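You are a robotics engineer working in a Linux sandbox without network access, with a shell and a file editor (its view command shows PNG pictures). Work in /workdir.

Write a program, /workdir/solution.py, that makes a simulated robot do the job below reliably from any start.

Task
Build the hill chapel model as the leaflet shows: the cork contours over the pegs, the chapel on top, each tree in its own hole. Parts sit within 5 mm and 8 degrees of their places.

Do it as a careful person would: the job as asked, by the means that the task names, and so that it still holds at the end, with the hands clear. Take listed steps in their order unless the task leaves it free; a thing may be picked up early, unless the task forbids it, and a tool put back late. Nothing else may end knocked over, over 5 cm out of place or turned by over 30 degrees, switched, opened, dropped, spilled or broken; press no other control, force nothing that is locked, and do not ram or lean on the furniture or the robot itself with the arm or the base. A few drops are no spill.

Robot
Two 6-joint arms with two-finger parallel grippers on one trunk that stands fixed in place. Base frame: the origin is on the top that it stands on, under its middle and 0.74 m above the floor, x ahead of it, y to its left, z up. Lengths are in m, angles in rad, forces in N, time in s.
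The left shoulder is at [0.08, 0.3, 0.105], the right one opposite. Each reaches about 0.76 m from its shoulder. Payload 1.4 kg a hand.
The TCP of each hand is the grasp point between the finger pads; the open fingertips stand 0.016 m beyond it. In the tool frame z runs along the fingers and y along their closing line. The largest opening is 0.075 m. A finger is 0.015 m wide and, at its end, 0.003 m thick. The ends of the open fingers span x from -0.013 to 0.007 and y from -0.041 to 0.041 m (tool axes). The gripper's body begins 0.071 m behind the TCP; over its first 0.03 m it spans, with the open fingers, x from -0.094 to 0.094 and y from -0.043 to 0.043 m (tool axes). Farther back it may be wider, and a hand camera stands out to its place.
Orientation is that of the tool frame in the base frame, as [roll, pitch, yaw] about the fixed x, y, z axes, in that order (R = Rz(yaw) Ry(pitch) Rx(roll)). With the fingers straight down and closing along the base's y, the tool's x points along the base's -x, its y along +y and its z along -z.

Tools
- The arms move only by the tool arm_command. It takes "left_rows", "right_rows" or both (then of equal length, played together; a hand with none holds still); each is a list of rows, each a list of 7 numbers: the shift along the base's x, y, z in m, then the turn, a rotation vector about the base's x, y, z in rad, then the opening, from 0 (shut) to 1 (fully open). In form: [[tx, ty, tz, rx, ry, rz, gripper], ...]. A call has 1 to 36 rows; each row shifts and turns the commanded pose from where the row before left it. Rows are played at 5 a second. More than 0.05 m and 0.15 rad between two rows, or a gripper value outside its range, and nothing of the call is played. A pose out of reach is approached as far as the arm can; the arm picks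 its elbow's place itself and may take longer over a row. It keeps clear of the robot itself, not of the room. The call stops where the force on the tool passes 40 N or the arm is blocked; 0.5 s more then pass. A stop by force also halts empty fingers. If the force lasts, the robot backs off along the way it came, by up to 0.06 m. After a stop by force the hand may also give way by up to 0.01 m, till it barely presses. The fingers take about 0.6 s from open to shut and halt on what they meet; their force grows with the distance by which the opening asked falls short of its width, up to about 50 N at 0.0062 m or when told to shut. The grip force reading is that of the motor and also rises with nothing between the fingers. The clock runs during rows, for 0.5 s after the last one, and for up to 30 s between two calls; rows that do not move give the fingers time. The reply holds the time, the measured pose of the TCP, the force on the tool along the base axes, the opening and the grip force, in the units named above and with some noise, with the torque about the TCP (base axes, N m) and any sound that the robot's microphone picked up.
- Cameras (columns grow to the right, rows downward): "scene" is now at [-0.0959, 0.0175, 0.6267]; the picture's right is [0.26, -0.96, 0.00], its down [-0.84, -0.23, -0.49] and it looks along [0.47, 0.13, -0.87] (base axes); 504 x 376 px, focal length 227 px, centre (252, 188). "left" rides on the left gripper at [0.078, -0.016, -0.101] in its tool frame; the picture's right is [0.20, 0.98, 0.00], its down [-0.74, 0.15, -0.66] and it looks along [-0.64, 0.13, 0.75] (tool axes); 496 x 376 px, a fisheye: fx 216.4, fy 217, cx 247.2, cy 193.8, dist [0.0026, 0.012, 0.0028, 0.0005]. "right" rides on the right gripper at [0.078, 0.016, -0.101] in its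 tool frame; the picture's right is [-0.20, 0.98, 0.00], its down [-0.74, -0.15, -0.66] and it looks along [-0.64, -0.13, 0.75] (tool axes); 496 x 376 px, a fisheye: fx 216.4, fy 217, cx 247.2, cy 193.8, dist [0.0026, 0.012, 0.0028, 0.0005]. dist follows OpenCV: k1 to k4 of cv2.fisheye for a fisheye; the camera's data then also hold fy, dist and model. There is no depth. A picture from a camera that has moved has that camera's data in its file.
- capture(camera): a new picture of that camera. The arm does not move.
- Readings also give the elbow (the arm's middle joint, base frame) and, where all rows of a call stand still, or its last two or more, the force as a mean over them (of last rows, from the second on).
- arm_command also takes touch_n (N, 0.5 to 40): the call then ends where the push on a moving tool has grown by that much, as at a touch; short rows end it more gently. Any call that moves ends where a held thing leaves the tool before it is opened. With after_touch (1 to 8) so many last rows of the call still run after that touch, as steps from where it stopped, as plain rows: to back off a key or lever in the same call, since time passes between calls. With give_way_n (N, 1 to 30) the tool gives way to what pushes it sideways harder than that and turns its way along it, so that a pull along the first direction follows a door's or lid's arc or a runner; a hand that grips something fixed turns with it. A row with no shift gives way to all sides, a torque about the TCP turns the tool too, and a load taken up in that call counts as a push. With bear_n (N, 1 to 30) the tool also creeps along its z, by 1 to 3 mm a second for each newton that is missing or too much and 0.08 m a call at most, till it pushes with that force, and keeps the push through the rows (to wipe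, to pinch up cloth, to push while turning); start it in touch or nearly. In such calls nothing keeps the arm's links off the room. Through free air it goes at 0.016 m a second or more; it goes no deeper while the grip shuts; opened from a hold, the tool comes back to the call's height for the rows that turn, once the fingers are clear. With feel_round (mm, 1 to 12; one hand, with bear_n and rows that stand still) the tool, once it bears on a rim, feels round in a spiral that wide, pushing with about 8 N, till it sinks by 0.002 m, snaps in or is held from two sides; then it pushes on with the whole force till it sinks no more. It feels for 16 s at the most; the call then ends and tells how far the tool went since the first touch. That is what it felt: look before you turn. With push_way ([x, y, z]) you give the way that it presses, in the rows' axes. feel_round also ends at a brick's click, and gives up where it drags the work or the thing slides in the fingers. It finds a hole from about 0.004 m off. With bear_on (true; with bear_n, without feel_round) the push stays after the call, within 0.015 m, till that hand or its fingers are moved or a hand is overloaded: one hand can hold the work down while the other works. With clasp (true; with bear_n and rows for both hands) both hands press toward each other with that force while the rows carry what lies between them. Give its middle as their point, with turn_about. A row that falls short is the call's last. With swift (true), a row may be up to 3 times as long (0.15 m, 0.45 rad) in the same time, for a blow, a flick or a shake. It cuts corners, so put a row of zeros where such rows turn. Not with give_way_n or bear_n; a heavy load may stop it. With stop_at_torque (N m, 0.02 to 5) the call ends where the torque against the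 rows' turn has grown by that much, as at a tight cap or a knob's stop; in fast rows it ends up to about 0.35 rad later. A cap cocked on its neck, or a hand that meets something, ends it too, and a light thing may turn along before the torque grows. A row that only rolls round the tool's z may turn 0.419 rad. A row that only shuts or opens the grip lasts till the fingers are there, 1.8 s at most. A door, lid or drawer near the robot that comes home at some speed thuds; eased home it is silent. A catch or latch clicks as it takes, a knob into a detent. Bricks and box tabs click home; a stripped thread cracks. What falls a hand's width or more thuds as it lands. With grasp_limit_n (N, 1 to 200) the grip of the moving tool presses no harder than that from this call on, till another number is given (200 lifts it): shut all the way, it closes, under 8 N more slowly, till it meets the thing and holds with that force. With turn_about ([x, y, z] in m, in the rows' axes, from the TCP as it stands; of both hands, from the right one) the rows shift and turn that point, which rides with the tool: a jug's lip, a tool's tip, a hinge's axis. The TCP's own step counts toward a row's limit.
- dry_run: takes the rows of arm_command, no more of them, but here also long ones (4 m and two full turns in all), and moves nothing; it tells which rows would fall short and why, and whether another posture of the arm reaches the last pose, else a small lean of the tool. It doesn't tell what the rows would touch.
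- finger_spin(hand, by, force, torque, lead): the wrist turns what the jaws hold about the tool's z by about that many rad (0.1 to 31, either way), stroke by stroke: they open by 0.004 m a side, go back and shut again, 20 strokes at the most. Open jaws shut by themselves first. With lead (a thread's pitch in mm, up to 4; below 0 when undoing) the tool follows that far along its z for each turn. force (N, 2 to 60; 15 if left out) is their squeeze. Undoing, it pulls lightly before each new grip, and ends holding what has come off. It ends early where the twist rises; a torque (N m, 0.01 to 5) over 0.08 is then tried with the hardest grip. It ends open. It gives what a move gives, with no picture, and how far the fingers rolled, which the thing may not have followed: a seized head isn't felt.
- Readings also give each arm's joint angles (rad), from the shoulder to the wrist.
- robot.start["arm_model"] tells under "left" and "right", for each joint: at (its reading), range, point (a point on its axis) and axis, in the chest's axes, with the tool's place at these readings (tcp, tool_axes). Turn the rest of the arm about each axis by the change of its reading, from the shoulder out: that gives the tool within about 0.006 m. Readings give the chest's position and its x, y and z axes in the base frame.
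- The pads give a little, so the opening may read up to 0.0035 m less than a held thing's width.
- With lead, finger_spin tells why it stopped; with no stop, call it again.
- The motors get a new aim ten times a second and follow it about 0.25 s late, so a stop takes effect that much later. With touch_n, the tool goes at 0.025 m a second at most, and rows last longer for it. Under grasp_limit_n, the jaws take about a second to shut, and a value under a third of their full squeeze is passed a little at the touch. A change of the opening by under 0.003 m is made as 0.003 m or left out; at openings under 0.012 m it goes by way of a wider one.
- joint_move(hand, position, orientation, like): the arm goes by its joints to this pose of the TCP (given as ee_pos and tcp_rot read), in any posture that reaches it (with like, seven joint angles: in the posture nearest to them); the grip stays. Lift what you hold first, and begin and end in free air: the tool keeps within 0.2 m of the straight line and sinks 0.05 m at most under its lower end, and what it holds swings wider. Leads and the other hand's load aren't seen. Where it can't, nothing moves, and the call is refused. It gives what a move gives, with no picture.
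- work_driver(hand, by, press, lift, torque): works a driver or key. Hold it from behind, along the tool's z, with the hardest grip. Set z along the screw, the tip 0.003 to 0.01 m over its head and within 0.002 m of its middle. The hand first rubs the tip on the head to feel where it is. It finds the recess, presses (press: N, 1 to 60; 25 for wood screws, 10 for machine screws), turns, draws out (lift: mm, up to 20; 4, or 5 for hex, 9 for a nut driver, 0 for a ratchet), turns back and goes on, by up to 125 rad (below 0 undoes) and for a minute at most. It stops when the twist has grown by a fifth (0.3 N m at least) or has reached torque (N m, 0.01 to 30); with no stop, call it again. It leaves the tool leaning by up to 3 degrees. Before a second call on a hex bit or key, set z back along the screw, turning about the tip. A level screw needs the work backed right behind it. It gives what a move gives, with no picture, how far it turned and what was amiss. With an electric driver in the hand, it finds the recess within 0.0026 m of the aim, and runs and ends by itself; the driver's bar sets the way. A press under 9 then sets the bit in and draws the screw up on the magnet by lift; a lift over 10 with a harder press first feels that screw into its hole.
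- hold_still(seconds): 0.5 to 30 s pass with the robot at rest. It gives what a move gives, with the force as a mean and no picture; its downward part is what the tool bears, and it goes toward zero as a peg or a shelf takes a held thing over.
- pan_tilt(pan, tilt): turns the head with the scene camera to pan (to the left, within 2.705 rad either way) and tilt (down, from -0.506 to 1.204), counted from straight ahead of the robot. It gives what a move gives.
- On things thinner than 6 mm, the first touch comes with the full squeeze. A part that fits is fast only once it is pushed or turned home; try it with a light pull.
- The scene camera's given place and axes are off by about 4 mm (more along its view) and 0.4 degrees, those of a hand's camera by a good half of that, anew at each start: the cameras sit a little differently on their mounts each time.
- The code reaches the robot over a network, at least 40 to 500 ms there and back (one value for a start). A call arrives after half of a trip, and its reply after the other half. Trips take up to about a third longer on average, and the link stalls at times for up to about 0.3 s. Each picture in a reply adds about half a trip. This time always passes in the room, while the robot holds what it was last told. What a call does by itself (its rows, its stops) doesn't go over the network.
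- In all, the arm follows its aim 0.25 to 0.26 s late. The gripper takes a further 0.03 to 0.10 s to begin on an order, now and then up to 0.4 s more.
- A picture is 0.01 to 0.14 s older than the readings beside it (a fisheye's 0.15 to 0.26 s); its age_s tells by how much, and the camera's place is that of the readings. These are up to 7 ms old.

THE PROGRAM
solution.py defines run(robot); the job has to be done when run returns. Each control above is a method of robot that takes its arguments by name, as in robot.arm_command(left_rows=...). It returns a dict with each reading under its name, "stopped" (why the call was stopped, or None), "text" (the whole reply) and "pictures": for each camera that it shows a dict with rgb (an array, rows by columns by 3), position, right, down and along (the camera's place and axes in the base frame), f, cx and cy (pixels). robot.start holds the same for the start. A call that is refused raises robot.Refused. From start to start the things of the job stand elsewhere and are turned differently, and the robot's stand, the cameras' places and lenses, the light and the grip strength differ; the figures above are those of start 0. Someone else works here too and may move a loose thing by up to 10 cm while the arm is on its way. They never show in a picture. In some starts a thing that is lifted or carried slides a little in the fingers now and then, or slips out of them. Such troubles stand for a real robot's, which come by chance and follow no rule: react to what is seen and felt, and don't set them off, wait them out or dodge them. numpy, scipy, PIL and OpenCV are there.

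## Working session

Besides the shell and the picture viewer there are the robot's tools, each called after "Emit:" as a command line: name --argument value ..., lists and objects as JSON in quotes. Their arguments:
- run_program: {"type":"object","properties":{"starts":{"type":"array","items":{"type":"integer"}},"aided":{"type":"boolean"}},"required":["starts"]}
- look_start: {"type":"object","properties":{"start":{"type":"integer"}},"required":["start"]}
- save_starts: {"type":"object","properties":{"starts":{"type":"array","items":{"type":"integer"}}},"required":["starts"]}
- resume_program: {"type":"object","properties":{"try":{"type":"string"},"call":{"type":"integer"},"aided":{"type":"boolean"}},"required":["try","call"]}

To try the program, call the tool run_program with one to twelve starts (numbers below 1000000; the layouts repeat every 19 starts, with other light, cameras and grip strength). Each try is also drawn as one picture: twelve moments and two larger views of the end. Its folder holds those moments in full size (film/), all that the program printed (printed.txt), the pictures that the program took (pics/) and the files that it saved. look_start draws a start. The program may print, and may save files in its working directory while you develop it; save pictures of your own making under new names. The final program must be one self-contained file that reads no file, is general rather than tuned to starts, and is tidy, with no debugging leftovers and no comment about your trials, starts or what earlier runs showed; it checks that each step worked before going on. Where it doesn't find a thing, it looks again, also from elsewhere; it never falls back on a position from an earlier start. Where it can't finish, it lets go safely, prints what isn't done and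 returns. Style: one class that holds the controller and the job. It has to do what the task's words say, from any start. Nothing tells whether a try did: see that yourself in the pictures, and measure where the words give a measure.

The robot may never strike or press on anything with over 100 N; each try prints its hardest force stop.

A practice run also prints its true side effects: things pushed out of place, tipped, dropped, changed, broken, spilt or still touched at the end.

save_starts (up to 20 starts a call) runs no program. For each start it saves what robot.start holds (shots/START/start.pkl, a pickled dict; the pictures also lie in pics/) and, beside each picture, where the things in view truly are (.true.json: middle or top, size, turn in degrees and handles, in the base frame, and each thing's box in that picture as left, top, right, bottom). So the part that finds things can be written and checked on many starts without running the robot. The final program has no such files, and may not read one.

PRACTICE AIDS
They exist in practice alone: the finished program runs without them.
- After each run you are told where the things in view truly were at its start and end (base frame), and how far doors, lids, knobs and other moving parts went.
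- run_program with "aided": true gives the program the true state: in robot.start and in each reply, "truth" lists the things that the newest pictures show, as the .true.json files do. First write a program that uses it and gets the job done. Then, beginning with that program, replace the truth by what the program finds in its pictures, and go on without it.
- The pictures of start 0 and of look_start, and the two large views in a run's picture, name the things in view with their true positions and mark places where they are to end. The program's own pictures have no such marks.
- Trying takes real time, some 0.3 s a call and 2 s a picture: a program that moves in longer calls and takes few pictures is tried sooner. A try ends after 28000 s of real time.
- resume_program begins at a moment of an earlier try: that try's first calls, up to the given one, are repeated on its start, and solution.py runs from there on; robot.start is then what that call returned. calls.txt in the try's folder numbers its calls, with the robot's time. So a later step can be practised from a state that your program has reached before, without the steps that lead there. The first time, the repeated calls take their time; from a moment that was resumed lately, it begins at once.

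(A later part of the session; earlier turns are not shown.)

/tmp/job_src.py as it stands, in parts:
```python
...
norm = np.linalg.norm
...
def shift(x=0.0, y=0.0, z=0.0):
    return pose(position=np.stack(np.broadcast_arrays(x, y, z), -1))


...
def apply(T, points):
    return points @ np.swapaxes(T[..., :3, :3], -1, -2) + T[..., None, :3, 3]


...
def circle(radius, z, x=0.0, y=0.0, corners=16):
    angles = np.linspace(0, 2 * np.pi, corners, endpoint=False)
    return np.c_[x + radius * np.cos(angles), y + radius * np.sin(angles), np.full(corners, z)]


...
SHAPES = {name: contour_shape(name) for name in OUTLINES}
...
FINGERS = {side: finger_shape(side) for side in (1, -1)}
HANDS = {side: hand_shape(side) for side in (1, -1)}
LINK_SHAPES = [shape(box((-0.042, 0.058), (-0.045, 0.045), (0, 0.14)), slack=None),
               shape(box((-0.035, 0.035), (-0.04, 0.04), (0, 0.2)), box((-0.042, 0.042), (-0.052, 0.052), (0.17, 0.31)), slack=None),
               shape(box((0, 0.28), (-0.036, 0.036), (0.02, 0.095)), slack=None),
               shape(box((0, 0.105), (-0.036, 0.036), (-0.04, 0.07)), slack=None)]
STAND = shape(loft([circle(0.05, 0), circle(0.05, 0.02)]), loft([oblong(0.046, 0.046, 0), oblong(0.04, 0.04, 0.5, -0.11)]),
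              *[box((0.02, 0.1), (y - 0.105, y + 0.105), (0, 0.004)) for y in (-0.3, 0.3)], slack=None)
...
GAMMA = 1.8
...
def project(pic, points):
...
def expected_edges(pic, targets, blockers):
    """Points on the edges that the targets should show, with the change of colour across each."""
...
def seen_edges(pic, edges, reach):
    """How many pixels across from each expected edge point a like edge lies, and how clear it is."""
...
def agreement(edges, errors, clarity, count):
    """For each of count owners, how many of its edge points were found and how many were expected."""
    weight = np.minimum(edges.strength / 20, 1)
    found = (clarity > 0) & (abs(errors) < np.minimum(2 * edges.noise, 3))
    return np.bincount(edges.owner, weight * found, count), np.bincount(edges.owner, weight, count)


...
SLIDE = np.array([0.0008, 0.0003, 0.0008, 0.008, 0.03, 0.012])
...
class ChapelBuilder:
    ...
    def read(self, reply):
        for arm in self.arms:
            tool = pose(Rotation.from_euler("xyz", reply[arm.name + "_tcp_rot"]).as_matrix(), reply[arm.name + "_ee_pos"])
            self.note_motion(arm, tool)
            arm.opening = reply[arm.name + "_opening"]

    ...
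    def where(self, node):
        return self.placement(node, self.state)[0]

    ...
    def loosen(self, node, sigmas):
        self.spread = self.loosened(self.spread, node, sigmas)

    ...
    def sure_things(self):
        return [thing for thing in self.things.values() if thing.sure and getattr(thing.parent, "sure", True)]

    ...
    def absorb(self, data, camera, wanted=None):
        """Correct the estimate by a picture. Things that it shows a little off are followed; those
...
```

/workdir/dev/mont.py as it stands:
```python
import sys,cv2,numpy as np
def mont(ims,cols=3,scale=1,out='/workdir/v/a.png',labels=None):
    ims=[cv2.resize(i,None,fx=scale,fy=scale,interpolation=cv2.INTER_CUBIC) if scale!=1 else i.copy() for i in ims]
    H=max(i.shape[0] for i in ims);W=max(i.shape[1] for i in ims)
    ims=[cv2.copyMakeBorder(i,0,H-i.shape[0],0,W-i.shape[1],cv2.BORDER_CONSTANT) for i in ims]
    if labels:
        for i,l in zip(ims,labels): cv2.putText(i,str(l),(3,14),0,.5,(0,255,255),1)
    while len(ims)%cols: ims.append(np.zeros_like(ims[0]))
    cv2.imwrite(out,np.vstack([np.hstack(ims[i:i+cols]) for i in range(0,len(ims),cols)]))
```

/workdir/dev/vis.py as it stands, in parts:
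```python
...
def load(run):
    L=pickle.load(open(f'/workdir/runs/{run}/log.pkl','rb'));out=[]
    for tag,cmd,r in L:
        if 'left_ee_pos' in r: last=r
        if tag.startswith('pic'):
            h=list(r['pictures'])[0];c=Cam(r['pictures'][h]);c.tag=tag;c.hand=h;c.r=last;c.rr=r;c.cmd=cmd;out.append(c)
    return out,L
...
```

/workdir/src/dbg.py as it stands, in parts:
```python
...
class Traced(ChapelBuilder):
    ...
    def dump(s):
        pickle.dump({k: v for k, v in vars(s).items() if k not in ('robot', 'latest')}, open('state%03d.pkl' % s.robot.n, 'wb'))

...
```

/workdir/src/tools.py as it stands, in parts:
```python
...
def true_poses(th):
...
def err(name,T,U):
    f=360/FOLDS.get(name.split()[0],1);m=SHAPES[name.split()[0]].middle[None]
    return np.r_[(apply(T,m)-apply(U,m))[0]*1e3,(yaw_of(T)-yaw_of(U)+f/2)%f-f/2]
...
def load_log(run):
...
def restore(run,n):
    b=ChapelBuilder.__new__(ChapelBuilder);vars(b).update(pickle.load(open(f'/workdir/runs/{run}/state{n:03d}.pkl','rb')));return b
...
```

```bash
cd /workdir/src; cat dbg.py tools.py ev.py m.py t3.py t4.py ed.py; ls ../runs
```

```text
import pickle, time, traceback, os
np.set_printoptions(precision=1, suppress=True, linewidth=200)
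LOG = open("log.txt", "w", buffering=1)


def short(n): return n.replace('model ', '').replace(' cork contour', '').replace('chapel ', '').replace('hill ', '')
def md(s): return ' '.join('%.1f' % v for v in np.r_[s[:3] * 1e3, np.degrees(s[3:])])


class Recorder:
    def __init__(s, robot):
        s.robot, s.start, s.Refused, s.log, s.n = robot, robot.start, robot.Refused, [("start", {}, s.strip(robot.start))], 0
        s.last = robot.start; s.wall = {}; s.t0 = time.time(); s.c0 = time.process_time(); s.depth = 0; s.time = robot.start.get('time', 0)

    def say(s, *a): print('%3d %5.0f' % (s.n, s.time) + '  ' * s.depth, *a, file=LOG)

    def strip(s, r):
        r = dict(r)
        r["pictures"] = {k: {a: b for a, b in p.items() if a != "rgb"} for k, p in (r.get("pictures") or {}).items()}
        return r

    def __getattr__(s, name):
        def call(**kw):
            t0 = time.time(); r = getattr(s.robot, name)(**kw); s.wall[name] = s.wall.get(name, 0) + time.time() - t0
            s.n += 1; s.time = r.get('time', s.time)
            s.log.append((name, kw, s.strip(r)))
            s.last = r
            if r.get("stopped"): s.say("STOPPED", r["stopped"])
            if 'sound' in r.get('text', '').lower(): s.say('SOUND', [l for l in r['text'].split('\n') if 'sound' in l.lower()])
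            return r
        return call

    def save(s):
        print('wall', round(time.time() - s.t0), 'sim', round(s.time), 'cpu', round(time.process_time() - s.c0), 'calls', s.n)
        pickle.dump(s.log, open("log.pkl", "wb"))


def traced(name):
    def method(s, *a, **k):
        R = s.robot
        R.say(name, *[x.name for x in a if hasattr(x, 'name')]); R.depth += 1
        try: r = getattr(ChapelBuilder, name)(s, *a, **k)
        finally: R.depth -= 1
        if r is None or r is False: R.say(name, '->', r)
        return r
    return method


class Traced(ChapelBuilder):
    for _n in 'take put carry lower press set_aside find survey tow'.split(): locals()[_n] = traced(_n)
    focus = None

    def mount(s, thing, seat):
        s.focus = thing, seat; s.dump()
        r = traced('mount')(s, thing, seat)
        return r

    def dump(s):
        pickle.dump({k: v for k, v in vars(s).items() if k not in ('robot', 'latest')}, open('state%03d.pkl' % s.robot.n, 'wb'))

    def lower(s, *a):
        s.dump()
        return traced('lower')(s, *a)

    def plan(s, thing, seat):
        r = super().plan(thing, seat)
        if r: T = r[1].T[0]; s.robot.say('plan', r[0].name, 'at', T[:3, 3] * 1e3, 'z', T[:3, 2], 'spot', None if r[2] is None else r[2][:2, 3] * 1e3)
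        else: s.robot.say('NO PLAN')
        return r

    def search(s, thing, pics):
        r = super().search(thing, pics)
        s.robot.say('search', thing.name, r and md(between(np.eye(4), s.where(thing))))
        return r

    def settle(s, arm, T, point, weights, *a, **k):
        e = lambda: md(between(T @ shift(*point), s.where(arm) @ shift(*point)))
        before, n = e(), s.robot.n
        r = super().settle(arm, T, point, weights, *a, **k)
        s.robot.say('settle', before, '=>', e(), 'n', s.robot.n - n, 'F', np.array(s.robot.last.get(arm.name + '_contact_force', 0)).round())
        return r

    def glide(s, arm, poses, *a, **k):
        r = super().glide(arm, poses, *a, **k)
        s.robot.say('glide', md(between(poses[-1], s.where(arm))), 'F', np.array(s.robot.last[arm.name + '_contact_force']).round(), 'open %.1f' % (arm.opening * 1e3))
        return r

    def shove(s, arm, T, point, force):
        super().shove(arm, T, point, force)
        s.robot.say('shove', force, md(between(T, s.where(arm))), 'F', np.array(s.robot.log[-2][2].get(arm.name + '_contact_force', 0)).round())

    def travel(s, arm, goal, *a, **k):
        r = super().travel(arm, goal, *a, **k)
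        s.robot.say('travel', arm.name, r, goal * 57.3, 'err', (arm.q - goal) * 1e3)
        return r

    def absorb(s, data, camera, wanted=None):
        sure = s.sure_things(); thing = s.focus and s.focus[0]
        rel = lambda: inverse(s.where(camera.parent)) @ s.where(thing)
        before = rel() if thing and thing.T is not None else None; B = s.relative(s.board, camera.parent) if s.board.sure else None
        pic = super().absorb(data, camera, wanted)
        out = ['look %.2f' % (sum(pic.found.values()) / max(1, sum(pic.expected.values())))]
        out += ['%s %d/%d' % (n, pic.found[n], pic.expected[n]) for n in pic.found if (thing and n == thing.name) or (pic.expected[n] > 15 and pic.share[n] < .6)]
        out += ['LOST ' + t.name for t in sure if not t.sure]
        if before is not None:
            out += ['| upd', md(between(before, rel()))]
            if thing.parent is not None and thing.parent is not s.rack and s.board.sure:
                off = misfit(thing.kind, s.where(thing), s.goal_of(s.focus[1]))
                if norm(off[:2]) < .01: out += ['| off', md(off)]
        s.robot.say(*out)
        im = cv2.resize((255 * (pic.rgb / 255.) ** .75).astype(np.uint8)[:, :, ::-1], None, fx=2, fy=2, interpolation=cv2.INTER_CUBIC)
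        for u, x, n in zip((pic.edges.pixel + .5) * 2 - .5, pic.errors, pic.edges.noise):
            cv2.circle(im, tuple(np.round(u * 16).astype(int).tolist()), 16, (255, 0, 0) if np.isnan(x) else (0, 255, 0) if abs(x) < 2 * n else (0, 0, 255), -1, cv2.LINE_AA, 4)
        cv2.imwrite('fit%03d.jpg' % s.robot.n, im)
        return pic
import sys,pickle,json,glob,time,os
sys.path.insert(0,'/workdir/dev')
from mont import mont
PARTS=sorted(glob.glob('/workdir/src/[a-f]_*.py'))
def source(): return ''.join(open(p).read() for p in PARTS)
open('/tmp/job_src.py','w').write(source())
exec(compile(source(),'/tmp/job_src.py','exec'))
np.set_printoptions(precision=4,suppress=True,linewidth=170)
def gam(a,g=.75): return (255*(a/255.)**g).astype(np.uint8)[:,:,::-1].copy()
def short(n): return n.replace('model ','').replace(' cork contour','').replace('chapel ','').replace('hill ','')
def truth_of(i):
    t={}
    for f in sorted(glob.glob(f'/workdir/shots/{i}/**/*.true.json',recursive=True)):
        j=json.load(open(f));j=j['things'] if isinstance(j,dict) else j
        for x in j: t[(x['name'],tuple(x['centre']))]=x
    return list(t.values())
def true_poses(th):
    out={};trees=[]
    for t in th:
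        n=short(t['name'])
        if n not in SHAPES: continue
        T=spin(Z,np.radians(t['yaw']));m=SHAPES[n].middle*[1,1,0] if n!='leaflet' else np.zeros(3)
        T[:3,3]=np.r_[t['centre'][:2],t['foot_top_z'][0]]-T[:3,:3]@m
        if n in('spruce','birch'): trees.append((t['centre'][0],n,T))
        else: out[n]=T
    trees.sort(key=lambda a:a[0])
    if len(trees)>=4 and [t[1] for t in trees[:4]]==['spruce','birch','spruce','spruce']:
        d=trees[3][2][:3,3]-trees[0][2][:3,3];R=shift(*trees[2][2][:2,3])@spin(Z,np.arctan2(d[1],d[0]));out['rack']=R
        for n,x in RACK_ROW.items(): out[n]=R@shift(x,0,.004)
    return out
def yaw_of(T): return np.degrees(np.arctan2(T[1,0],T[0,0]))
def err(name,T,U):
    f=360/FOLDS.get(name.split()[0],1);m=SHAPES[name.split()[0]].middle[None]
    return np.r_[(apply(T,m)-apply(U,m))[0]*1e3,(yaw_of(T)-yaw_of(U)+f/2)%f-f/2]
def draw(pic,scale=2):
    im=cv2.resize(gam(pic.rgb),None,fx=scale,fy=scale,interpolation=cv2.INTER_CUBIC)
    for u,x,n in zip((pic.edges.pixel+.5)*scale-.5,pic.errors,pic.edges.noise):
        cv2.circle(im,tuple(np.round(u*16).astype(int)),8*scale//1,(255,0,0) if np.isnan(x) else (0,255,0) if abs(x)<2*n else (0,0,255),-1,cv2.LINE_AA,4)
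    return im
def wire(pic,solids,scale=2,im=None,col=(0,255,255)):
    if im is None: im=cv2.resize(gam(pic.rgb),None,fx=scale,fy=scale,interpolation=cv2.INTER_CUBIC)
    for s in solids:
        for p in s.shape.pieces:
          for q in (p,*p.holes):
            P=along(apply(s.T,q.starts),apply(s.T,q.ends),np.full(len(q.starts),12))[0];u=project(pic,P).reshape(-1,12,2)
            for l in u:
                if in_frame(pic,l).any() and abs(l).max()<2000: cv2.polylines(im,[np.round(((l+.5)*scale-.5)*16).astype(np.int32)],False,col,1,cv2.LINE_AA,4)
    return im
def start_of(i): return pickle.load(open(f'/workdir/shots/{i}/start.pkl','rb'))
def load_log(run):
    d=glob.glob(f'/workdir/runs/{run}*')[0];L=pickle.load(open(d+'/log.pkl','rb'))
    files=sorted([f for f in glob.glob(d+'/pics/*.png') if not os.path.basename(f).startswith('000_')],key=lambda f:int(os.path.basename(f).split('_')[0]))
    for n,(name,kw,r) in enumerate(L):
        for cam,p in r['pictures'].items():
            f=f'{d}/pics/000_{cam}.png' if n==0 else files.pop(0)
            assert f.endswith(cam+'.png'),(f,cam,n)
            p['rgb']=cv2.imread(f)[:,:,::-1].copy()
    return L
def all_truth(L):
    t={}
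    for _,_,r in L:
        for x in r.get('truth',[]): t[(x['name'],tuple(x['centre']))]=x
    return list(t.values())
def replay_survey(run,known=None):
    L=load_log(run);b=ChapelBuilder(Record(start=L[0][2]));U=true_poses(all_truth(L));pics=[]
    for n,T in U.items():
        if known is None or n in known: b.put_node(b.things[n],None,T,FLAT*np.repeat([.002,.02],3))
    for name,kw,r in L[1:]:
        if name=='capture':
            c=kw['camera'];cam=b.scene if c=='scene' else [a for a in b.arms if a.name==c][0].camera
            pics.append(b.absorb(r['pictures'][c],cam))
        else: b.read(r)
    return b,U,pics
def md(s): return ' '.join('%.1f' % v for v in np.r_[s[:3] * 1e3, np.degrees(s[3:])])
def restore(run,n):
    b=ChapelBuilder.__new__(ChapelBuilder);vars(b).update(pickle.load(open(f'/workdir/runs/{run}/state{n:03d}.pkl','rb')));return b
def replay(b,L,a,z,hook=None):
    for n in range(a+1,z+1):
        name,kw,r=L[n]
        if name=='capture':
            c=kw['camera'];cam=b.scene if c=='scene' else [a for a in b.arms if a.name==c][0].camera
            if c!='scene' and cam.parent.held: b.loosen(cam.parent.held,SLIDE)
            pic=b.absorb(r['pictures'][c],cam)
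            if hook: hook(n,pic,r)
        else: b.read(r)
import sys,re,glob
# events in the logs of a run
for f in sorted(glob.glob(f'/workdir/runs/{sys.argv[1]}*/log.txt'),key=lambda f:int(re.findall(r'start(\d+)',f)[0])):
    out=[];part=''
    for l in open(f):
        w=l.split()
        if len(w)<3 or not w[0].isdigit(): out.append(l.strip()[:100]);continue
        n,k=w[0],w[2]
        if k=='mount' and w[3]!='->': part=' '.join(w[3:5]) if w[4].isdigit() else w[3];continue
        e=None
        if k=='STOPPED': e='SLIP' if 'left the tool' in l else 'STOP '+l.split('):')[-1].strip()[:40]
        elif k=='SOUND': e=l.split('SOUND')[1].strip()[:50]
        elif 'LOST' in l: e=' '.join(re.findall(r'LOST \w+(?: \d)?(?= )',l+' '))
        elif k=='NO': e='NOPLAN'
        elif len(w)>3 and w[3]=='->' and k in('take','carry','lower','find','tow','travel'): e=k+'!'
        elif k=='travel' and w[4]=='False': e='travel!'
        elif k in('press','set_aside','tow','shift_aside') and w[3]!='->': e=k
        elif k=='plan' and 'None' not in l: e='relay'
        elif k=='look' and 'upd' in l:
            u=[float(x) for x in l.split('upd')[1].split()[:6]]
            if max(map(abs,u[:3]))>9 or max(map(abs,u[3:]))>9: e='upd(%s)'%' '.join('%.0f'%x for x in u)
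        if e:
            if part: out.append('['+part+']');part=''
            out.append(n+':'+e)
    print(f.split('/')[-2],' '.join(out)[:int(sys.argv[2]) if sys.argv[2:] else 900])
import sys,glob,cv2
sys.path.insert(0,'/workdir/dev')
from mont import mont
# usage: m.py out cols scale run n n n [run n n]
out,cols,scale=sys.argv[1],int(sys.argv[2]),float(sys.argv[3]);ims=[];crop=None
for a in sys.argv[4:]:
    if ',' in a: crop=list(map(int,a.split(',')))
    elif '_' in a or '/' in a: run=a if '/' in a else '/workdir/runs/'+a
    else:
        im=cv2.imread('%s/fit%03d.jpg'%(run,int(a)))
        if crop: im=im[crop[1]:crop[3],crop[0]:crop[2]]
        im=cv2.resize(im,None,fx=scale,fy=scale,interpolation=cv2.INTER_AREA if scale<1 else cv2.INTER_CUBIC);cv2.putText(im,a,(5,20),0,.7,(255,255,255),2);ims.append(im)
mont(ims,cols,1,f'/workdir/v/{out}.png')
from tools import *
def setup(i):
    S=start_of(i);b=ChapelBuilder(Record(start=S));U=true_poses(truth_of(i))
    for n,T in U.items(): b.put_node(b.things[n],None,T,FLAT*.001)
    if 'rack' in U:
        for n,x in RACK_ROW.items(): b.put_node(b.things[n],b.rack,shift(x,0,.004),FLAT*.001)
    p=picture(S['pictures']['scene']);p.blockers=b.robot_solids();prepare_search(p,p.blockers);b.table,b.bare=table_cells([p])
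    for a in b.arms: a.q=a.parked;a.causes[:]=0
    return b,U
from t3 import *
def top(b,S=420,extra=()):
    im=np.full((int(1.0*S),int(1.3*S),3),255,np.uint8)
    px=lambda P:np.c_[(0.8-P[:,1])*S,(0.9-P[:,0])*S].astype(np.int32)
    for m,c in((b.table,(240,240,240)),(b.bare,(220,240,220))):
        for u in px(GRID[m]): cv2.circle(im,tuple(map(int,u)),1,c,-1)
    for a in b.arms:
        c=px(b.where(a.parent)[None,:3,3])[0]
        for r in (.05,.2,.5,.65): cv2.circle(im,tuple(map(int,c)),int(r*S),(200,200,200),1)
    for s in b.solids(b.sure_things())+[Record(shape=STAND,T=np.eye(4))]+list(extra):
        for p in s.shape.pieces:
            for q in (p,*p.holes):
                cv2.polylines(im,[cv2.convexHull(px(apply(s.T,q.rings.reshape(-1,3))))],True,getattr(s,'col',(0,0,0)),1)
    return im
if __name__=='__main__':
    ims=[]
    for i in map(int,sys.argv[2:]):
        b,U=setup(i);im=top(b);cv2.putText(im,str(i),(5,20),0,.7,(0,0,255));ims.append(im)
        print(i,{n:(T[:2,3].round(3).tolist(),round(yaw_of(T))) for n,T in U.items() if ' ' not in n})
    mont(ims,3,1,f'/workdir/v/{sys.argv[1]}.png')
def sub(f,a,b):
    f='/workdir/src/'+f;s=open(f).read(); assert s.count(a)==1,(f,a,s.count(a)); open(f,'w').write(s.replace(a,b))
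def span(f,a,z,b):
    """replace from a up to (not including) z; z=None: to the end"""
    f='/workdir/src/'+f;s=open(f).read(); assert s.count(a)==1,(f,a,s.count(a)); i=s.index(a); j=s.index(z,i) if z else len(s); open(f,'w').write(s[:i]+b+s[j:])
002_start1
003_start1
004_start0
005_start0
006_start0
007_start0
007_start1
007_start14
008_start2
009_start4
010_start0
010_start2
010_start3
011_start0
012_start0
013_start0
013_start2
013_start5
014_start10
014_start12
014_start16
014_start17
014_start19
014_start21
014_start25
014_start26
014_start27
014_start6
014_start7
014_start8
```

```bash
cd /workdir/src; export OMP_NUM_THREADS=1; python3 t4.py c17 1 3 4 5 9 14 ; python3 t4.py c18 11 13 15 18 0 2 | cut -c1-330; cat t5.py t6.py; cat t_fake.py
```

```text
1 {'baseboard': ([0.435, -0.065], 3), 'largest': ([0.722, -0.054], -5), 'large': ([0.187, -0.009], -13), 'medium': ([0.169, -0.194], 1), 'small': ([0.726, -0.233], 3), 'smallest': ([0.221, -0.311], 2), 'nave': ([0.352, -0.302], 7), 'tower': ([0.433, -0.306], -5), 'spire': ([0.611, -0.229], 1), 'leaflet': ([0.557, 0.231], -20), 'rack': ([0.45, -0.235], 0)}
3 {'baseboard': ([0.375, 0.245], 51), 'largest': ([0.567, 0.481], 40), 'large': ([0.126, 0.105], 77), 'medium': ([0.212, -0.06], 48), 'small': ([0.65, 0.258], 35), 'smallest': ([0.321, -0.129], 45), 'nave': ([0.449, 0.021], 36), 'tower': ([0.503, 0.065], 37), 'spire': ([0.587, 0.143], 55), 'leaflet': ([0.384, 0.622], 34), 'rack': ([0.484, 0.152], 45)}
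4 {'baseboard': ([0.359, 0.251], 57), 'largest': ([0.529, 0.524], 31), 'large': ([0.148, 0.108], 40), 'medium': ([0.233, -0.028], 39), 'small': ([0.707, 0.332], 52), 'smallest': ([0.33, -0.121], 43), 'nave': ([0.469, 0.041], 20), 'tower': ([0.554, 0.135], 42), 'spire': ([0.65, 0.173], 45), 'leaflet': ([0.351, 0.636], 39), 'rack': ([0.484, 0.152], 45)}
5 {'baseboard': ([0.365, 0.231], 43), 'largest': ([0.535, 0.487], 38), 'large': ([0.099, 0.107], 43), 'medium': ([0.229, -0.008], 51), 'small': ([0.705, 0.359], 71), 'smallest': ([0.329, -0.106], 58), 'nave': ([0.441, -0.015], 54), 'tower': ([0.646, 0.201], 38), 'spire': ([0.542, 0.145], 81), 'leaflet': ([0.353, 0.589], 43), 'rack': ([0.484, 0.152], 45)}
9 {'baseboard': ([0.364, 0.265], 46), 'largest': ([0.54, 0.521], 36), 'large': ([0.116, 0.142], 29), 'medium': ([0.249, 0.016], 40), 'small': ([0.689, 0.284], 48), 'smallest': ([0.319, -0.115], 64), 'nave': ([0.501, 0.051], 15), 'tower': ([0.572, 0.265], 59), 'spire': ([0.587, 0.146], 46), 'leaflet': ([0.306, 0.605], 44), 'rack': ([0.484, 0.152], 45)}
14 {'baseboard': ([0.423, -0.086], 0), 'largest': ([0.731, -0.066], 1), 'large': ([0.152, -0.002], 37), 'medium': ([0.17, -0.18], 0), 'small': ([0.703, -0.302], 8), 'smallest': ([0.171, -0.298], 12), 'nave': ([0.368, -0.303], -7), 'tower': ([0.585, -0.303], 4), 'spire': ([0.624, -0.178], 8), 'leaflet': ([0.724, 0.195], -11), 'rack': ([0.45, -0.235], 0)}
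11 {'baseboard': ([0.331, 0.23], 41), 'largest': ([0.516, 0.508], 39), 'large': ([0.111, 0.072], 41), 'medium': ([0.207, -0.061], 51), 'small': ([0.657, 0.332], 66), 'smallest': ([0.379, -0.068], 47), 'nave': ([0.475, 0.046], 68), 'tower': ([0.594, 0.256], 42), 'spire': ([0.585, 0.186], 69), 'leaflet': ([0.367, 0.638], 42), 'rac
13 {'baseboard': ([0.333, 0.225], 50), 'largest': ([0.491, 0.457], 46), 'large': ([0.132, 0.073], 41), 'medium': ([0.225, -0.051], 44), 'small': ([0.705, 0.308], 36), 'smallest': ([0.362, -0.086], 50), 'nave': ([0.478, 0.033], 24), 'tower': ([0.548, 0.125], 29), 'spire': ([0.603, 0.17], 34), 'leaflet': ([0.309, 0.63], 22), 'rack
15 {'baseboard': ([0.337, 0.237], 46), 'largest': ([0.543, 0.499], 39), 'large': ([0.105, 0.088], 64), 'medium': ([0.245, -0.017], 46), 'small': ([0.68, 0.285], 75), 'smallest': ([0.363, -0.054], 50), 'nave': ([0.476, 0.037], 26), 'tower': ([0.586, 0.114], 42), 'spire': ([0.615, 0.154], 49), 'leaflet': ([0.378, 0.625], 36), 'rac
18 {'baseboard': ([0.366, 0.246], 54), 'largest': ([0.496, 0.537], 39), 'large': ([0.092, 0.14], 26), 'medium': ([0.243, -0.015], 44), 'small': ([0.659, 0.352], 73), 'smallest': ([0.293, -0.115], 44), 'nave': ([0.47, 0.028], 30), 'tower': ([0.583, 0.245], 38), 'spire': ([0.607, 0.15], 30), 'leaflet': ([0.345, 0.643], 45), 'rack'
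0 {'baseboard': ([0.368, 0.253], 41), 'largest': ([0.516, 0.466], 46), 'large': ([0.121, 0.127], 42), 'medium': ([0.231, -0.012], 34), 'small': ([0.631, 0.334], 53), 'smallest': ([0.298, -0.136], 34), 'nave': ([0.481, 0.061], 44), 'tower': ([0.572, 0.124], 53), 'spire': ([0.632, 0.188], 21), 'leaflet': ([0.293, 0.569], 31), 'rac
2 {'baseboard': ([0.339, 0.238], 55), 'largest': ([0.536, 0.45], 54), 'large': ([0.086, 0.096], 44), 'medium': ([0.228, 0.028], 35), 'small': ([0.678, 0.302], 76), 'smallest': ([0.384, -0.041], 57), 'nave': ([0.505, 0.045], 43), 'tower': ([0.552, 0.128], 37), 'spire': ([0.63, 0.186], 67), 'leaflet': ([0.274, 0.599], 22), 'rack':
from tools import *
run='010_start0';L=load_log(run);print(sorted(os.path.basename(f) for f in glob.glob(f'/workdir/runs/{run}/state*')))
b=restore(run,126);t,seat=b.focus
for x in b.things.values(): x.missed=0
replay(b,L,126,133);a=b.arms[1];a.held=None;T=b.where(t);T=shift(*T[:2,3])@spin(Z,np.radians(-18));T[:3,3]=(.305,-.033,0);b.put_node(t,None,T,FLAT*.001)
np.set_printoptions(precision=1)
print(b.takes(t)[0].reshape(2,-1));print(b.options(t.kind,b.goal_of(seat),seat.mouth,b.obstacles(t),True)[0].reshape(2,-1));print(b.depth_of(t),b.plan(t,seat))
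from tools import *
import tools
src=source().replace("edges = dict(pixel=pixels,","edges = dict(point=points, pixel=pixels,")
exec(compile(src,'x','exec'),vars(tools));from tools import *
run='013_start0';L=load_log(run);out={'spruce':[],'birch':[]};ims=[]
print([(n,[t['tilt'] for t in L[n][2]['truth'] if 'spruce' in t['name']]) for n in (311,313,315,326,336)])
def hook(n,pic,r):
    things=b.sure_things()
    for k,t in enumerate(things):
        if t.kind in TREES and t.parent is b.rack:
            m=(pic.edges.owner==k)&np.isfinite(pic.errors);T=b.where(t)
            if m.sum()<20: continue
            P=pic.edges.point[m];l=apply(inverse(T),P);ax=apply(T,np.c_[0*l[:,:2],np.clip(l[:,2],.03,.044)*(l[:,2]>.0215)+l[:,2]*(l[:,2]<=.0215)])
            sg=np.sign(((pic.edges.pixel[m]-project(pic,ax))*pic.edges.across[m]).sum(1));rg=norm(P-pic.T[:3,3],axis=1)
            out[t.kind]+=list(np.c_[l[:,2]*1e3,sg*pic.errors[m]*rg/217*1e3,sg*pic.errors[m],rg])
for a,z in ((144,148),(292,298),(336,340),(369,373),(413,417),(461,465)):
    b=restore(run,a);replay(b,L,a,z,hook)
for k,v in out.items():
    v=np.array(v);print(k)
    for lo in range(0,66,3):
        m=(v[:,0]>=lo)&(v[:,0]<lo+3)
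        if m.sum()>3: print(lo,m.sum(),np.percentile(v[m,1],[25,50,75]).round(2),np.median(v[m,2]).round(2))
b=restore(run,292)
def h2(n,pic,r): ims.append(cv2.resize(gam(pic.rgb)[130:330,200:320],None,fx=5,fy=5,interpolation=cv2.INTER_CUBIC));ims.append(draw(pic,5)[650:1650,1000:1600])
replay(b,L,292,294);replay(b,L,294,296,h2)
ims.append(cv2.resize(gam(L[313][2]['pictures']['left']['rgb'])[130:330,200:320],None,fx=5,fy=5,interpolation=cv2.INTER_CUBIC))
mont(ims,3,1,'/workdir/v/c13.png')
from tools import *
class Fake:
    """Kinematic stand-in with a renderer, to catch logic errors."""
    Refused=Exception
    def __init__(s,i,events=()):
        S=start_of(i);s.S=S;s.U=true_poses(truth_of(i));s.b=b=ChapelBuilder(Record(start=S));s.rng=np.random.default_rng(i)
        p=picture(S['pictures']['scene']);prepare_search(p,b.robot_solids());s.table=table_cells([p])[0]
        s.cmd={a.name:b.where(a) for a in b.arms};s.held={};s.t=0;s.cam={a.name:a.camera.T for a in b.arms};s.cam['scene']=given_pose(S['pictures']['scene'])
        s.events=list(events);s.n=0
        s.start=s.reply();s.start['pictures']={c:s.render(c) for c in s.cam}
    def reply(s):
        r=dict(stopped=None,time=s.t,text='')
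        for a in s.b.arms:
            T=s.b.where(a);h=a.name
            r.update({h+'_ee_pos':T[:3,3],h+'_tcp_rot':Rotation.from_matrix(T[:3,:3]).as_euler('xyz'),h+'_opening':a.opening,h+'_contact_force':np.zeros(3)})
        return r
    def render(s,c):
        p=dict(s.S['pictures'][c]);T=s.cam[c] if c=='scene' else s.b.where([a for a in s.b.arms if a.name==c][0])@s.cam[c]
        p.update(position=T[:3,3],right=T[:3,0],down=T[:3,1],along=T[:3,2]);pic=picture(p);H,W=pic.rgb.shape[:2]
        d=rays(pic,np.stack(np.meshgrid(np.arange(W),np.arange(H)),-1).reshape(-1,2)*1.)
        sol=[Record(shape=SHAPES[n.split()[0]],T=U) for n,U in s.U.items()]
        rob=s.b.robot_solids() if c=='scene' else [x for a in s.b.arms for x in (s.b.arm_solids(a,a.q,a.opening)[:2] if a.name==c else s.b.arm_solids(a,a.q,a.opening))]
        depth,col=cast(sol+rob,T[:3,3],d)
        fl=T[:3,3]+d*(T[2,3]/np.maximum(-d[:,2:],1e-3));col[np.isinf(depth)&~s.table[cells_at(fl)]]=(70,65,58)
        p['rgb']=np.clip(cv2.GaussianBlur(col.reshape(H,W,3),(0,0),.7)*.9+s.rng.normal(0,1,(H,W,3)),0,255).astype(np.uint8);return p
    def capture(s,camera): s.t+=.4;return dict(pictures={camera:s.render(camera)})
    def arm_command(s,**kw):
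        s.n+=1
        for a in s.b.arms:
            rows=kw.get(a.name+'_rows',[]);assert len(rows)<=36
            for w in rows:
                assert norm(w[:3])<=.05 and norm(w[3:6])<=.15 and 0<=w[6]<=1,w
                s.cmd[a.name]=nudged(s.cmd[a.name],np.array(w));c=joint_angles(inverse(a.parent.T)@s.cmd[a.name]);assert leeway(c)>-.06,c
                FRICTION=friction_lags(a.q);f=FRICTION+s.rng.normal(0,.001,6);q=np.where(abs(c-a.q)>FRICTION*.9,np.clip(a.q,c-f,c+f),a.q);old=s.b.where(a);a.q=q;T=s.b.where(a);s.t+=.2
                if a.name in s.held:
                    n,rel=s.held[a.name];s.U[n]=T@rel
                    if w[6]*.075>a.opening: s.drop(n);del s.held[a.name];a.opening=w[6]*.075
                elif w[6]==0 and a.opening>.01:
                    a.opening=0
                    for n,U in s.U.items():
                        G=GRASPS.get(n.split()[0])
                        if G is None: continue
                        e=norm((U@likenesses(n.split()[0])[:,None]@G.T)[...,:3,3]-T[:3,3],axis=-1).min(0)
                        if e.min()<.005:
                            a.opening=G.width[e.argmin()]-.002;rel=inverse(T)@U;rel[1,3]-=(rel@G.T[e.argmin()])[1,3]*(n.split()[0] not in TREES);s.held[a.name]=n,rel;break
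                else:
                    a.opening=w[6]*.075
                    tip=apply(T,.016*Z[None])[0];was=apply(old,.016*Z[None])[0]
                    for n in OUTLINES:
                        l=apply(inverse(s.U[n]),was[None])[0]
                        if a.opening<.01 and l[2]<.009 and tip[2]<.009 and abs(l[:2]).max()<.018: s.U[n]=shift(*(tip-was)[:2])@s.U[n]
        s.t+=.7
        for e in s.events: e(s)
        return s.reply()
    def drop(s,n):
        k=n.split()[0]
        for st in stages():
            for seat in st:
                G=s.U['baseboard']@seat.T
                if seat.kind==k:
                    o=misfit(k,s.U[n],G)
                    if norm(o[:2])<.003: s.U[n]=pose(max(G@likenesses(k),key=lambda A:A[:3,0]@s.U[n][:3,0])[:3,:3],G[:3,3]);return
        s.U[n]=shift(*s.U[n][:2,3])@spin(Z,np.radians(yaw_of(s.U[n])))
if __name__=='__main__':
    i=int(sys.argv[1]);os.makedirs(f'/tmp/f{i}',exist_ok=True);src=open('dbg.py').read()+open('x2.py').read();os.chdir(f'/tmp/f{i}');os.system('rm -f *');exec(compile(src,'/workdir/src/dbg.py','exec'));run(Fake(i))
```

View /workdir/v/c17.png

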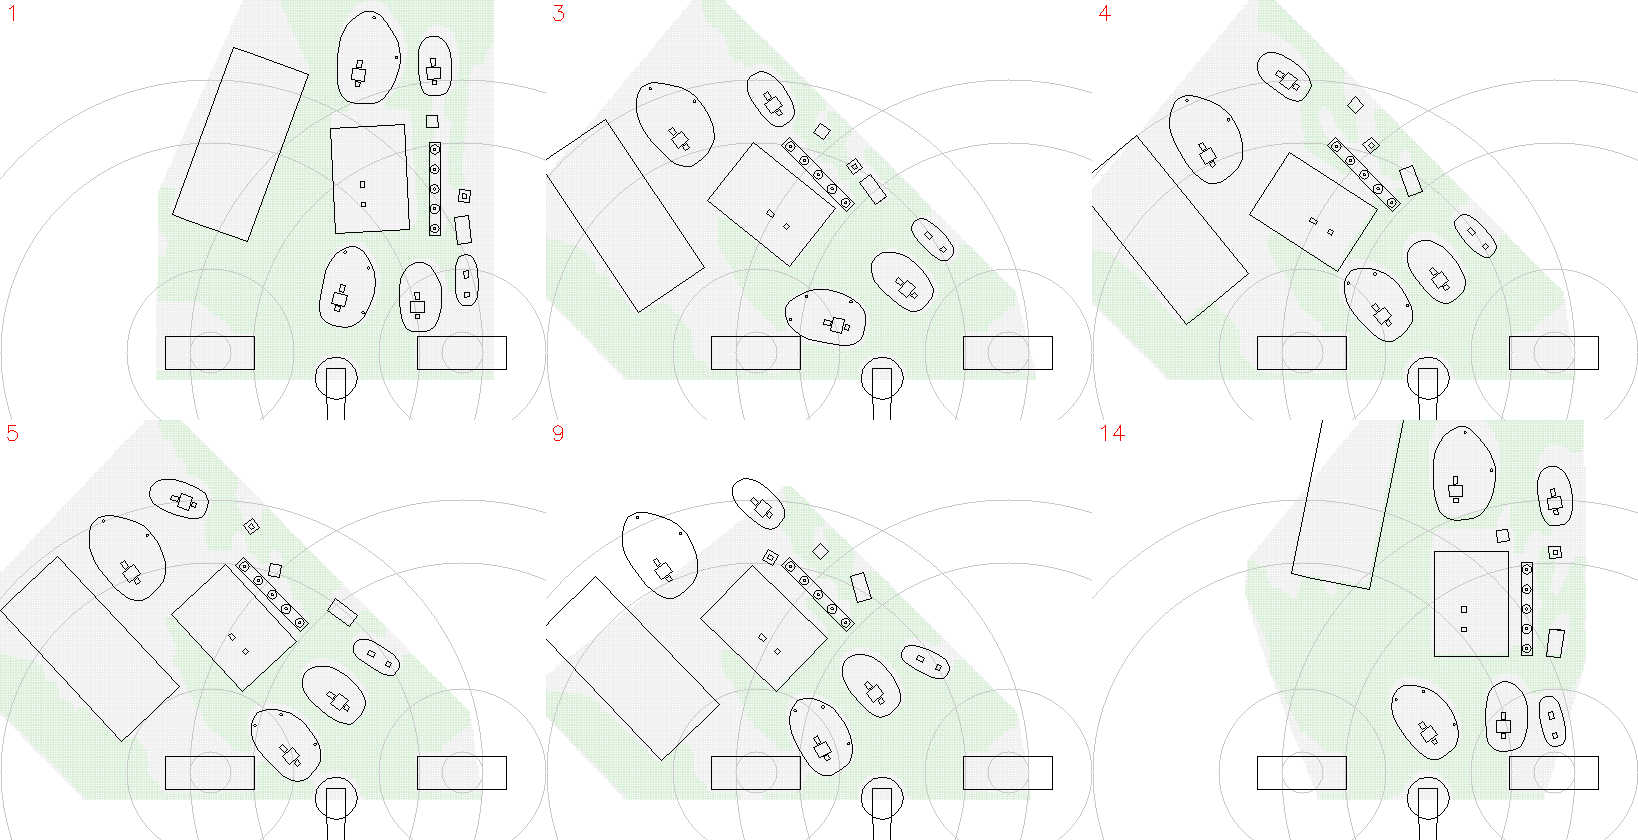

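```bash
cd /workdir/src; cat t9.py t8.py; python3 ev.py 014 700; ls ../runs/014_start25 | head -30 | tr '\n' ' '
```

```text
from tools import *
import tools
run='013_start0';L=load_log(run);P=[]
def hook(n,pic,r): P.append((n,pic,{t.name:Record(shape=t.shape,T=b.where(t)) for t in b.sure_things()}))
for a,z in ((9,16),(102,110),(144,148),(155,164),(237,246),(268,273),(292,306),(336,340),(369,373),(413,417),(461,465)):
    b=restore(run,a)
    for t in b.things.values(): t.shape=SHAPES[t.kind]
    replay(b,L,a,z,hook)
def pics(name): return [Record(**{**vars(p),'blockers':p.blockers+[s for k,s in S.items() if k!=name]}) for n,p,S in P]

def score(name):
    f=e=0
    for (n,p,S),q in zip(P,pics(name)):
        if name in S:
            ed=expected_edges(q,[S[name]],q.blockers)
            if len(ed.owner):
                er,cl=seen_edges(q,ed,np.maximum(2,2.5*ed.noise));a,c=agreement(ed,er,cl,1);f+=a[0];e+=c[0]
    return '%d/%d %.2f'%(f,e,f/e)
def paint(c,red,blue,green): PAINT[c]=100*np.exp(green+np.array([red-.11,0,blue+.08]))

import inspect
code=inspect.getsource(cast)
for sh in (.55,.62,.7,.78):
    exec(code.replace('0.55 + 0.45','%f + %f'%(sh,1-sh)),vars(tools))
    paint('stone',.13,-.17,.5);paint('white',.14,-.19,.65);paint('copper',-.28,-.23,.2);paint('grey',.1,-.12,-.1)
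    print(sh,[(n,score(n)) for n in ('nave','tower','spire','rack','baseboard','largest','medium','smallest','spruce 3','birch 1')])
from tools import *
import tools
run='013_start0';L=load_log(run);P=[]
def hook(n,pic,r): P.append((n,pic,{t.name:Record(shape=t.shape,T=b.where(t)) for t in b.sure_things()}))
for a,z in ((9,16),(102,110),(144,148),(155,164),(237,246),(268,273),(292,306),(336,340),(369,373),(413,417),(461,465)):
    b=restore(run,a)
    for t in b.things.values(): t.shape=SHAPES[t.kind]
    replay(b,L,a,z,hook)
def pics(name): return [Record(**{**vars(p),'blockers':p.blockers+[s for k,s in S.items() if k!=name]}) for n,p,S in P]

def score(name):
    f=e=0
    for (n,p,S),q in zip(P,pics(name)):
        if name in S:
            ed=expected_edges(q,[S[name]],q.blockers)
            if len(ed.owner):
                er,cl=seen_edges(q,ed,np.maximum(2,2.5*ed.noise));a,c=agreement(ed,er,cl,1);f+=a[0];e+=c[0]
    return '%d/%d %.2f'%(f,e,f/e)
def paint(c,red,blue,green): PAINT[c]=100*np.exp(green+np.array([red-.11,0,blue+.08]))
for c,name,vals in (('stone','nave',(.1,.3,.45,.6,.75)),('slate','nave',(-.5,-.4,-.25,-.1)),('white','tower',(.45,.6,.75,.9)),('copper','spire',(-.2,-.1,.1,.3)),('grey','rack',(-.4,-.3,-.2,0))):
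    r=[]
    for v in vals: paint(c,*COLOURS[c][:2],v);r.append(score(name))
    print(c,list(zip(vals,r)));best=vals[int(np.argmax([float(x.split()[1]) for x in r]))];paint(c,*COLOURS[c][:2],best)
014_start6 [small] 73:relay 104:LOST nave [smallest] 112:relay [nave] 162:take! [tower] 183:relay
014_start7 [small] 101:LOST nave [nave] 146:NOPLAN
014_start8 [small] 75:relay [smallest] 115:relay 143:SLIP 143:travel! 143:carry! [nave] 166:relay
014_start10 [small] 73:relay [smallest] 121:upd(11 -2 -0 0 2 2) [spire] 189:LOST spire 189:take!
014_start12 [medium] 66:LOST nave [smallest] 98:relay [nave] 144:relay
014_start16 [largest] 13:LOST largest 16:take! [smallest] 115:relay
014_start17 [large] 36:LOST large LOST nave 39:take! 51:take! 60:take! 69:take! 78:take! 87:take! 96:take! 105:take!
014_start19 [medium] 73:LOST nave [smallest] 100:relay 103:upd(2 13 1 -4 -2 1) [nave] 141:LOST nave 141:take! 142:relay [tower] 193:take!
014_start21 [small] 76:relay [smallest] 119:upd(-11 1 5 -0 -2 -1) 129:LOST spruce 3 [tower] 170:relay 175:LOST tower 178:take! 179:relay 183:LOST tower 186:take! 187:relay 191:LOST tower 194:take! 195:relay 199:LOST tower 202:take! 203:relay 207:LOST tower 210:take! 211:relay 215:LOST tower 218:take! 219:relay 223:LOST tower 226:take! 227:relay 231:LOST tower 234:take! 235:relay 239:LOST tower 242:take!
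014_start25 [medium] 77:LOST nave [small] 81:relay [smallest] 120:relay [tower] 185:relay 189:LOST tower 192:take! 193:relay 195:upd(0 1 1 -12 -0 -25) 195:take! 195:relay 208:LOST tower 208:carry! 208:set_aside 210:carry!
014_start26 [small] 88:LOST nave
014_start27 [small] 81:relay [smallest] 121:relay 124:upd(2 13 -0 -0 -1 1) 126:LOST smallest 129:take! [nave] 151:relay
calls.txt film film.png fit003.jpg fit005.jpg fit007.jpg fit009.jpg fit011.jpg fit013.jpg fit020.jpg fit022.jpg fit025.jpg fit029.jpg fit033.jpg fit035.jpg fit037.jpg fit043.jpg fit045.jpg fit046.jpg fit052.jpg fit056.jpg fit058.jpg fit060.jpg fit068.jpg fit070.jpg fit072.jpg fit077.jpg fit081.jpg fit083.jpg fit085.jpg 
```

```bash
cd /workdir/src; export OMP_NUM_THREADS=1; cat > t13.py <<'E'
# collect (picture, placed things) samples from a batch
from tools import *
import re
out=[]
for d in sorted(glob.glob(f'/workdir/runs/{sys.argv[1]}_*')):
    run=os.path.basename(d);L=load_log(run)
    states=sorted(int(f[-7:-4]) for f in glob.glob(d+'/state*.pkl'))
    for a in states[:(40 if 'start21' not in run else 14)]:
        b=restore(run,a);n=a;k=0
        while n+1<len(L) and k<2 and (n+1 not in states):
            n+=1;name,kw,r=L[n]
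            if name=='arm_command' and any(v[-1][6]==0 for q,v in kw.items()) and not any(x.held for x in b.arms): break
            if name!='capture': b.read(r);continue
            k+=1;c=kw['camera'];cam=b.scene if c=='scene' else [x for x in b.arms if x.name==c][0].camera
            if c!='scene' and cam.parent.held: b.loosen(cam.parent.held,SLIDE)
            sure=b.sure_things();pic=b.absorb(r['pictures'][c],cam)
            U=true_poses(r['truth']);S={}
            for t in sure:
                T=b.where(t)
                if not t.sure and t.name in U and norm(err(t.name,T,U[t.name])[:2])>6: continue
                S[t.name]=T
            out.append(dict(run=run,n=n,rgb=pic.rgb.astype(np.uint8),T=pic.T,focal=pic.focal,centre=pic.centre,fisheye=pic.fisheye,S=S,q=[(x.q,x.opening) for x in b.arms],
                            blockers=[(next((k for k,v in [*[(('F',s),FINGERS[s]) for s in FINGERS],*[(('H',s),HANDS[s]) for s in HANDS],*[(('L',i),v) for i,v in enumerate(LINK_SHAPES)],(('S',0),STAND)] if v is s.shape)),s.T) for s in pic.blockers]))
    print(run,len(out),flush=True)
pickle.dump(out,open(f'/tmp/samples{sys.argv[1]}.pkl','wb'))
E
time python3 t13.py 014
```

```text
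014_start10 54
014_start12 110
014_start16 164
014_start17 172
014_start19 228
014_start21 256
014_start25 286
014_start26 338
014_start27 394
014_start6 452
014_start7 473
014_start8 531
real	2m30.989s
user	2m26.037s
sys	0m4.039s
```

```bash
cd /workdir/src; export OMP_NUM_THREADS=1; cat > t14.py <<'E'
from tools import *
import tools
D=pickle.load(open('/tmp/samples014.pkl','rb'))
def body(k): return {'F':FINGERS,'H':HANDS,'L':LINK_SHAPES,'S':[STAND]}[k[0]][k[1]]
def mkpic(d):
    rgb=np.float32(d['rgb'])
    return Record(rgb=rgb,light=cv2.GaussianBlur((rgb/255)**GAMMA,(0,0),.5),T=d['T'],focal=d['focal'],centre=d['centre'],fisheye=d['fisheye'],blockers=[Record(shape=body(k),T=T) for k,T in d['blockers']])
def shares(d,off=0):
    p=mkpic(d);names=list(d['S']);tg=[Record(shape=SHAPES[n.split()[0]],T=shift(off,-off)@d['S'][n]) for n in names]
    ed=tools.expected_edges(p,tg,p.blockers);er,cl=tools.seen_edges(p,ed,np.maximum(2,2.5*ed.noise));f,e=tools.agreement(ed,er,cl,len(names))
    p.edges=ed;p.errors=np.where(cl>0,er,np.nan)
    return {n:(a,c) for n,a,c in zip(names,f,e)},p
def report(step=3):
    R={};W={}
    for i,d in list(enumerate(D))[::step]:
        for out,off in((R,0),(W,.012)):
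            for n,(a,c) in shares(d,off)[0].items():
                if c>15: out.setdefault(n.split()[0],[]).append((a/c,i))
    for k in R:
        v=np.array(R[k]);w=np.array(W[k])[:,0]
        print('%-10s n %3d'%(k,len(v)),np.percentile(v[:,0],[2,10,50]).round(2),'false',np.percentile(w,[50,90,98]).round(2),'worst',v[np.argsort(v[:,0])[:5],1].astype(int))
if __name__=='__main__': report()
E
time python3 t14.py
```

```text
baseboard  n 161 [0.53 0.62 0.77] false [0.1  0.36 0.5 ] worst [ 27 351 150 180 258]
largest    n 150 [0.63 0.72 0.94] false [0.03 0.18 0.28] worst [303 306 483  60 510]
small      n 117 [0.46 0.5  0.79] false [0.08 0.23 0.75] worst [432 513 102 438 501]
smallest   n 110 [0.01 0.26 0.92] false [0.08 0.27 0.58] worst [321 525 333  48 447]
rack       n 134 [0.52 0.67 0.84] false [0.08 0.15 0.18] worst [399 261  57 288  81]
spruce     n 292 [0.58 0.72 0.92] false [0.   0.11 0.37] worst [204 237 471  27 228]
birch      n 199 [0.52 0.69 0.84] false [0.02 0.08 0.12] worst [177 393 504 162 381]
tower      n  92 [0.16 0.39 0.66] false [0.06 0.14 0.2 ] worst [291  63 255 237 285]
nave       n  90 [0.1  0.26 0.68] false [0.04 0.2  0.29] worst [297 411 183 399  63]
large      n 106 [0.21 0.48 0.85] false [0.03 0.16 0.21] worst [273 300 186 411 267]
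medium     n  96 [0.49 0.65 0.91] false [0.06 0.24 0.39] worst [273 300 510 411 525]
spire      n  70 [0.23 0.46 0.85] false [0.02 0.24 0.42] worst [468 303 249 252 486]
leaflet    n  73 [0.46 0.48 0.85] false [0.22 0.44 0.64] worst [381 132 357 495 504]
real	0m14.192s
user	0m12.761s
sys	0m1.390s
```

```bash
cd /workdir/src; export OMP_NUM_THREADS=1; cat > t15.py <<'E'
from t14 import *
# usage: out name:idx ...
ims=[]
for a in sys.argv[2:]:
    n,i=a.split(':');d=D[int(i)];sh,p=shares(d);n=[k for k in d['S'] if k.startswith(n)][0]
    u=project(p,apply(d['S'][n],SHAPES[n.split()[0]].corners));u=np.clip(u,0,[495,375]);c=(u.min(0)+u.max(0))/2;r=int(max(np.ptp(u,axis=0).max()/2+8,20))
    for im in (cv2.resize(gam(p.rgb),None,fx=4,fy=4,interpolation=cv2.INTER_CUBIC),None):
        if im is None:
            im=cv2.resize(gam(p.rgb),None,fx=4,fy=4,interpolation=cv2.INTER_CUBIC)
            for u_,x,nz in zip((p.edges.pixel+.5)*4-.5,p.errors,p.edges.noise): cv2.circle(im,tuple(np.round(u_).astype(int)),max(2,r//14),(255,0,0) if np.isnan(x) else (0,255,0) if abs(x)<2*nz else (0,0,255),-1)
        im=cv2.getRectSubPix(im,(8*r,8*r),tuple(map(float,c*4)));im=cv2.resize(im,(260,260),interpolation=cv2.INTER_AREA)
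        cv2.putText(im,'%s %s %d/%d'%(a,d['run'][9:],*sh[n]),(3,14),0,.45,(255,255,255));ims.append(im)
mont(ims,6,1,f'/workdir/v/{sys.argv[1]}.png')
E
python3 t15.py c19 tower:291 tower:63 tower:255 nave:297 nave:411 nave:183 spire:468 spire:303 spire:249 smallest:321 smallest:525 large:273
```

```text
(no output)
```

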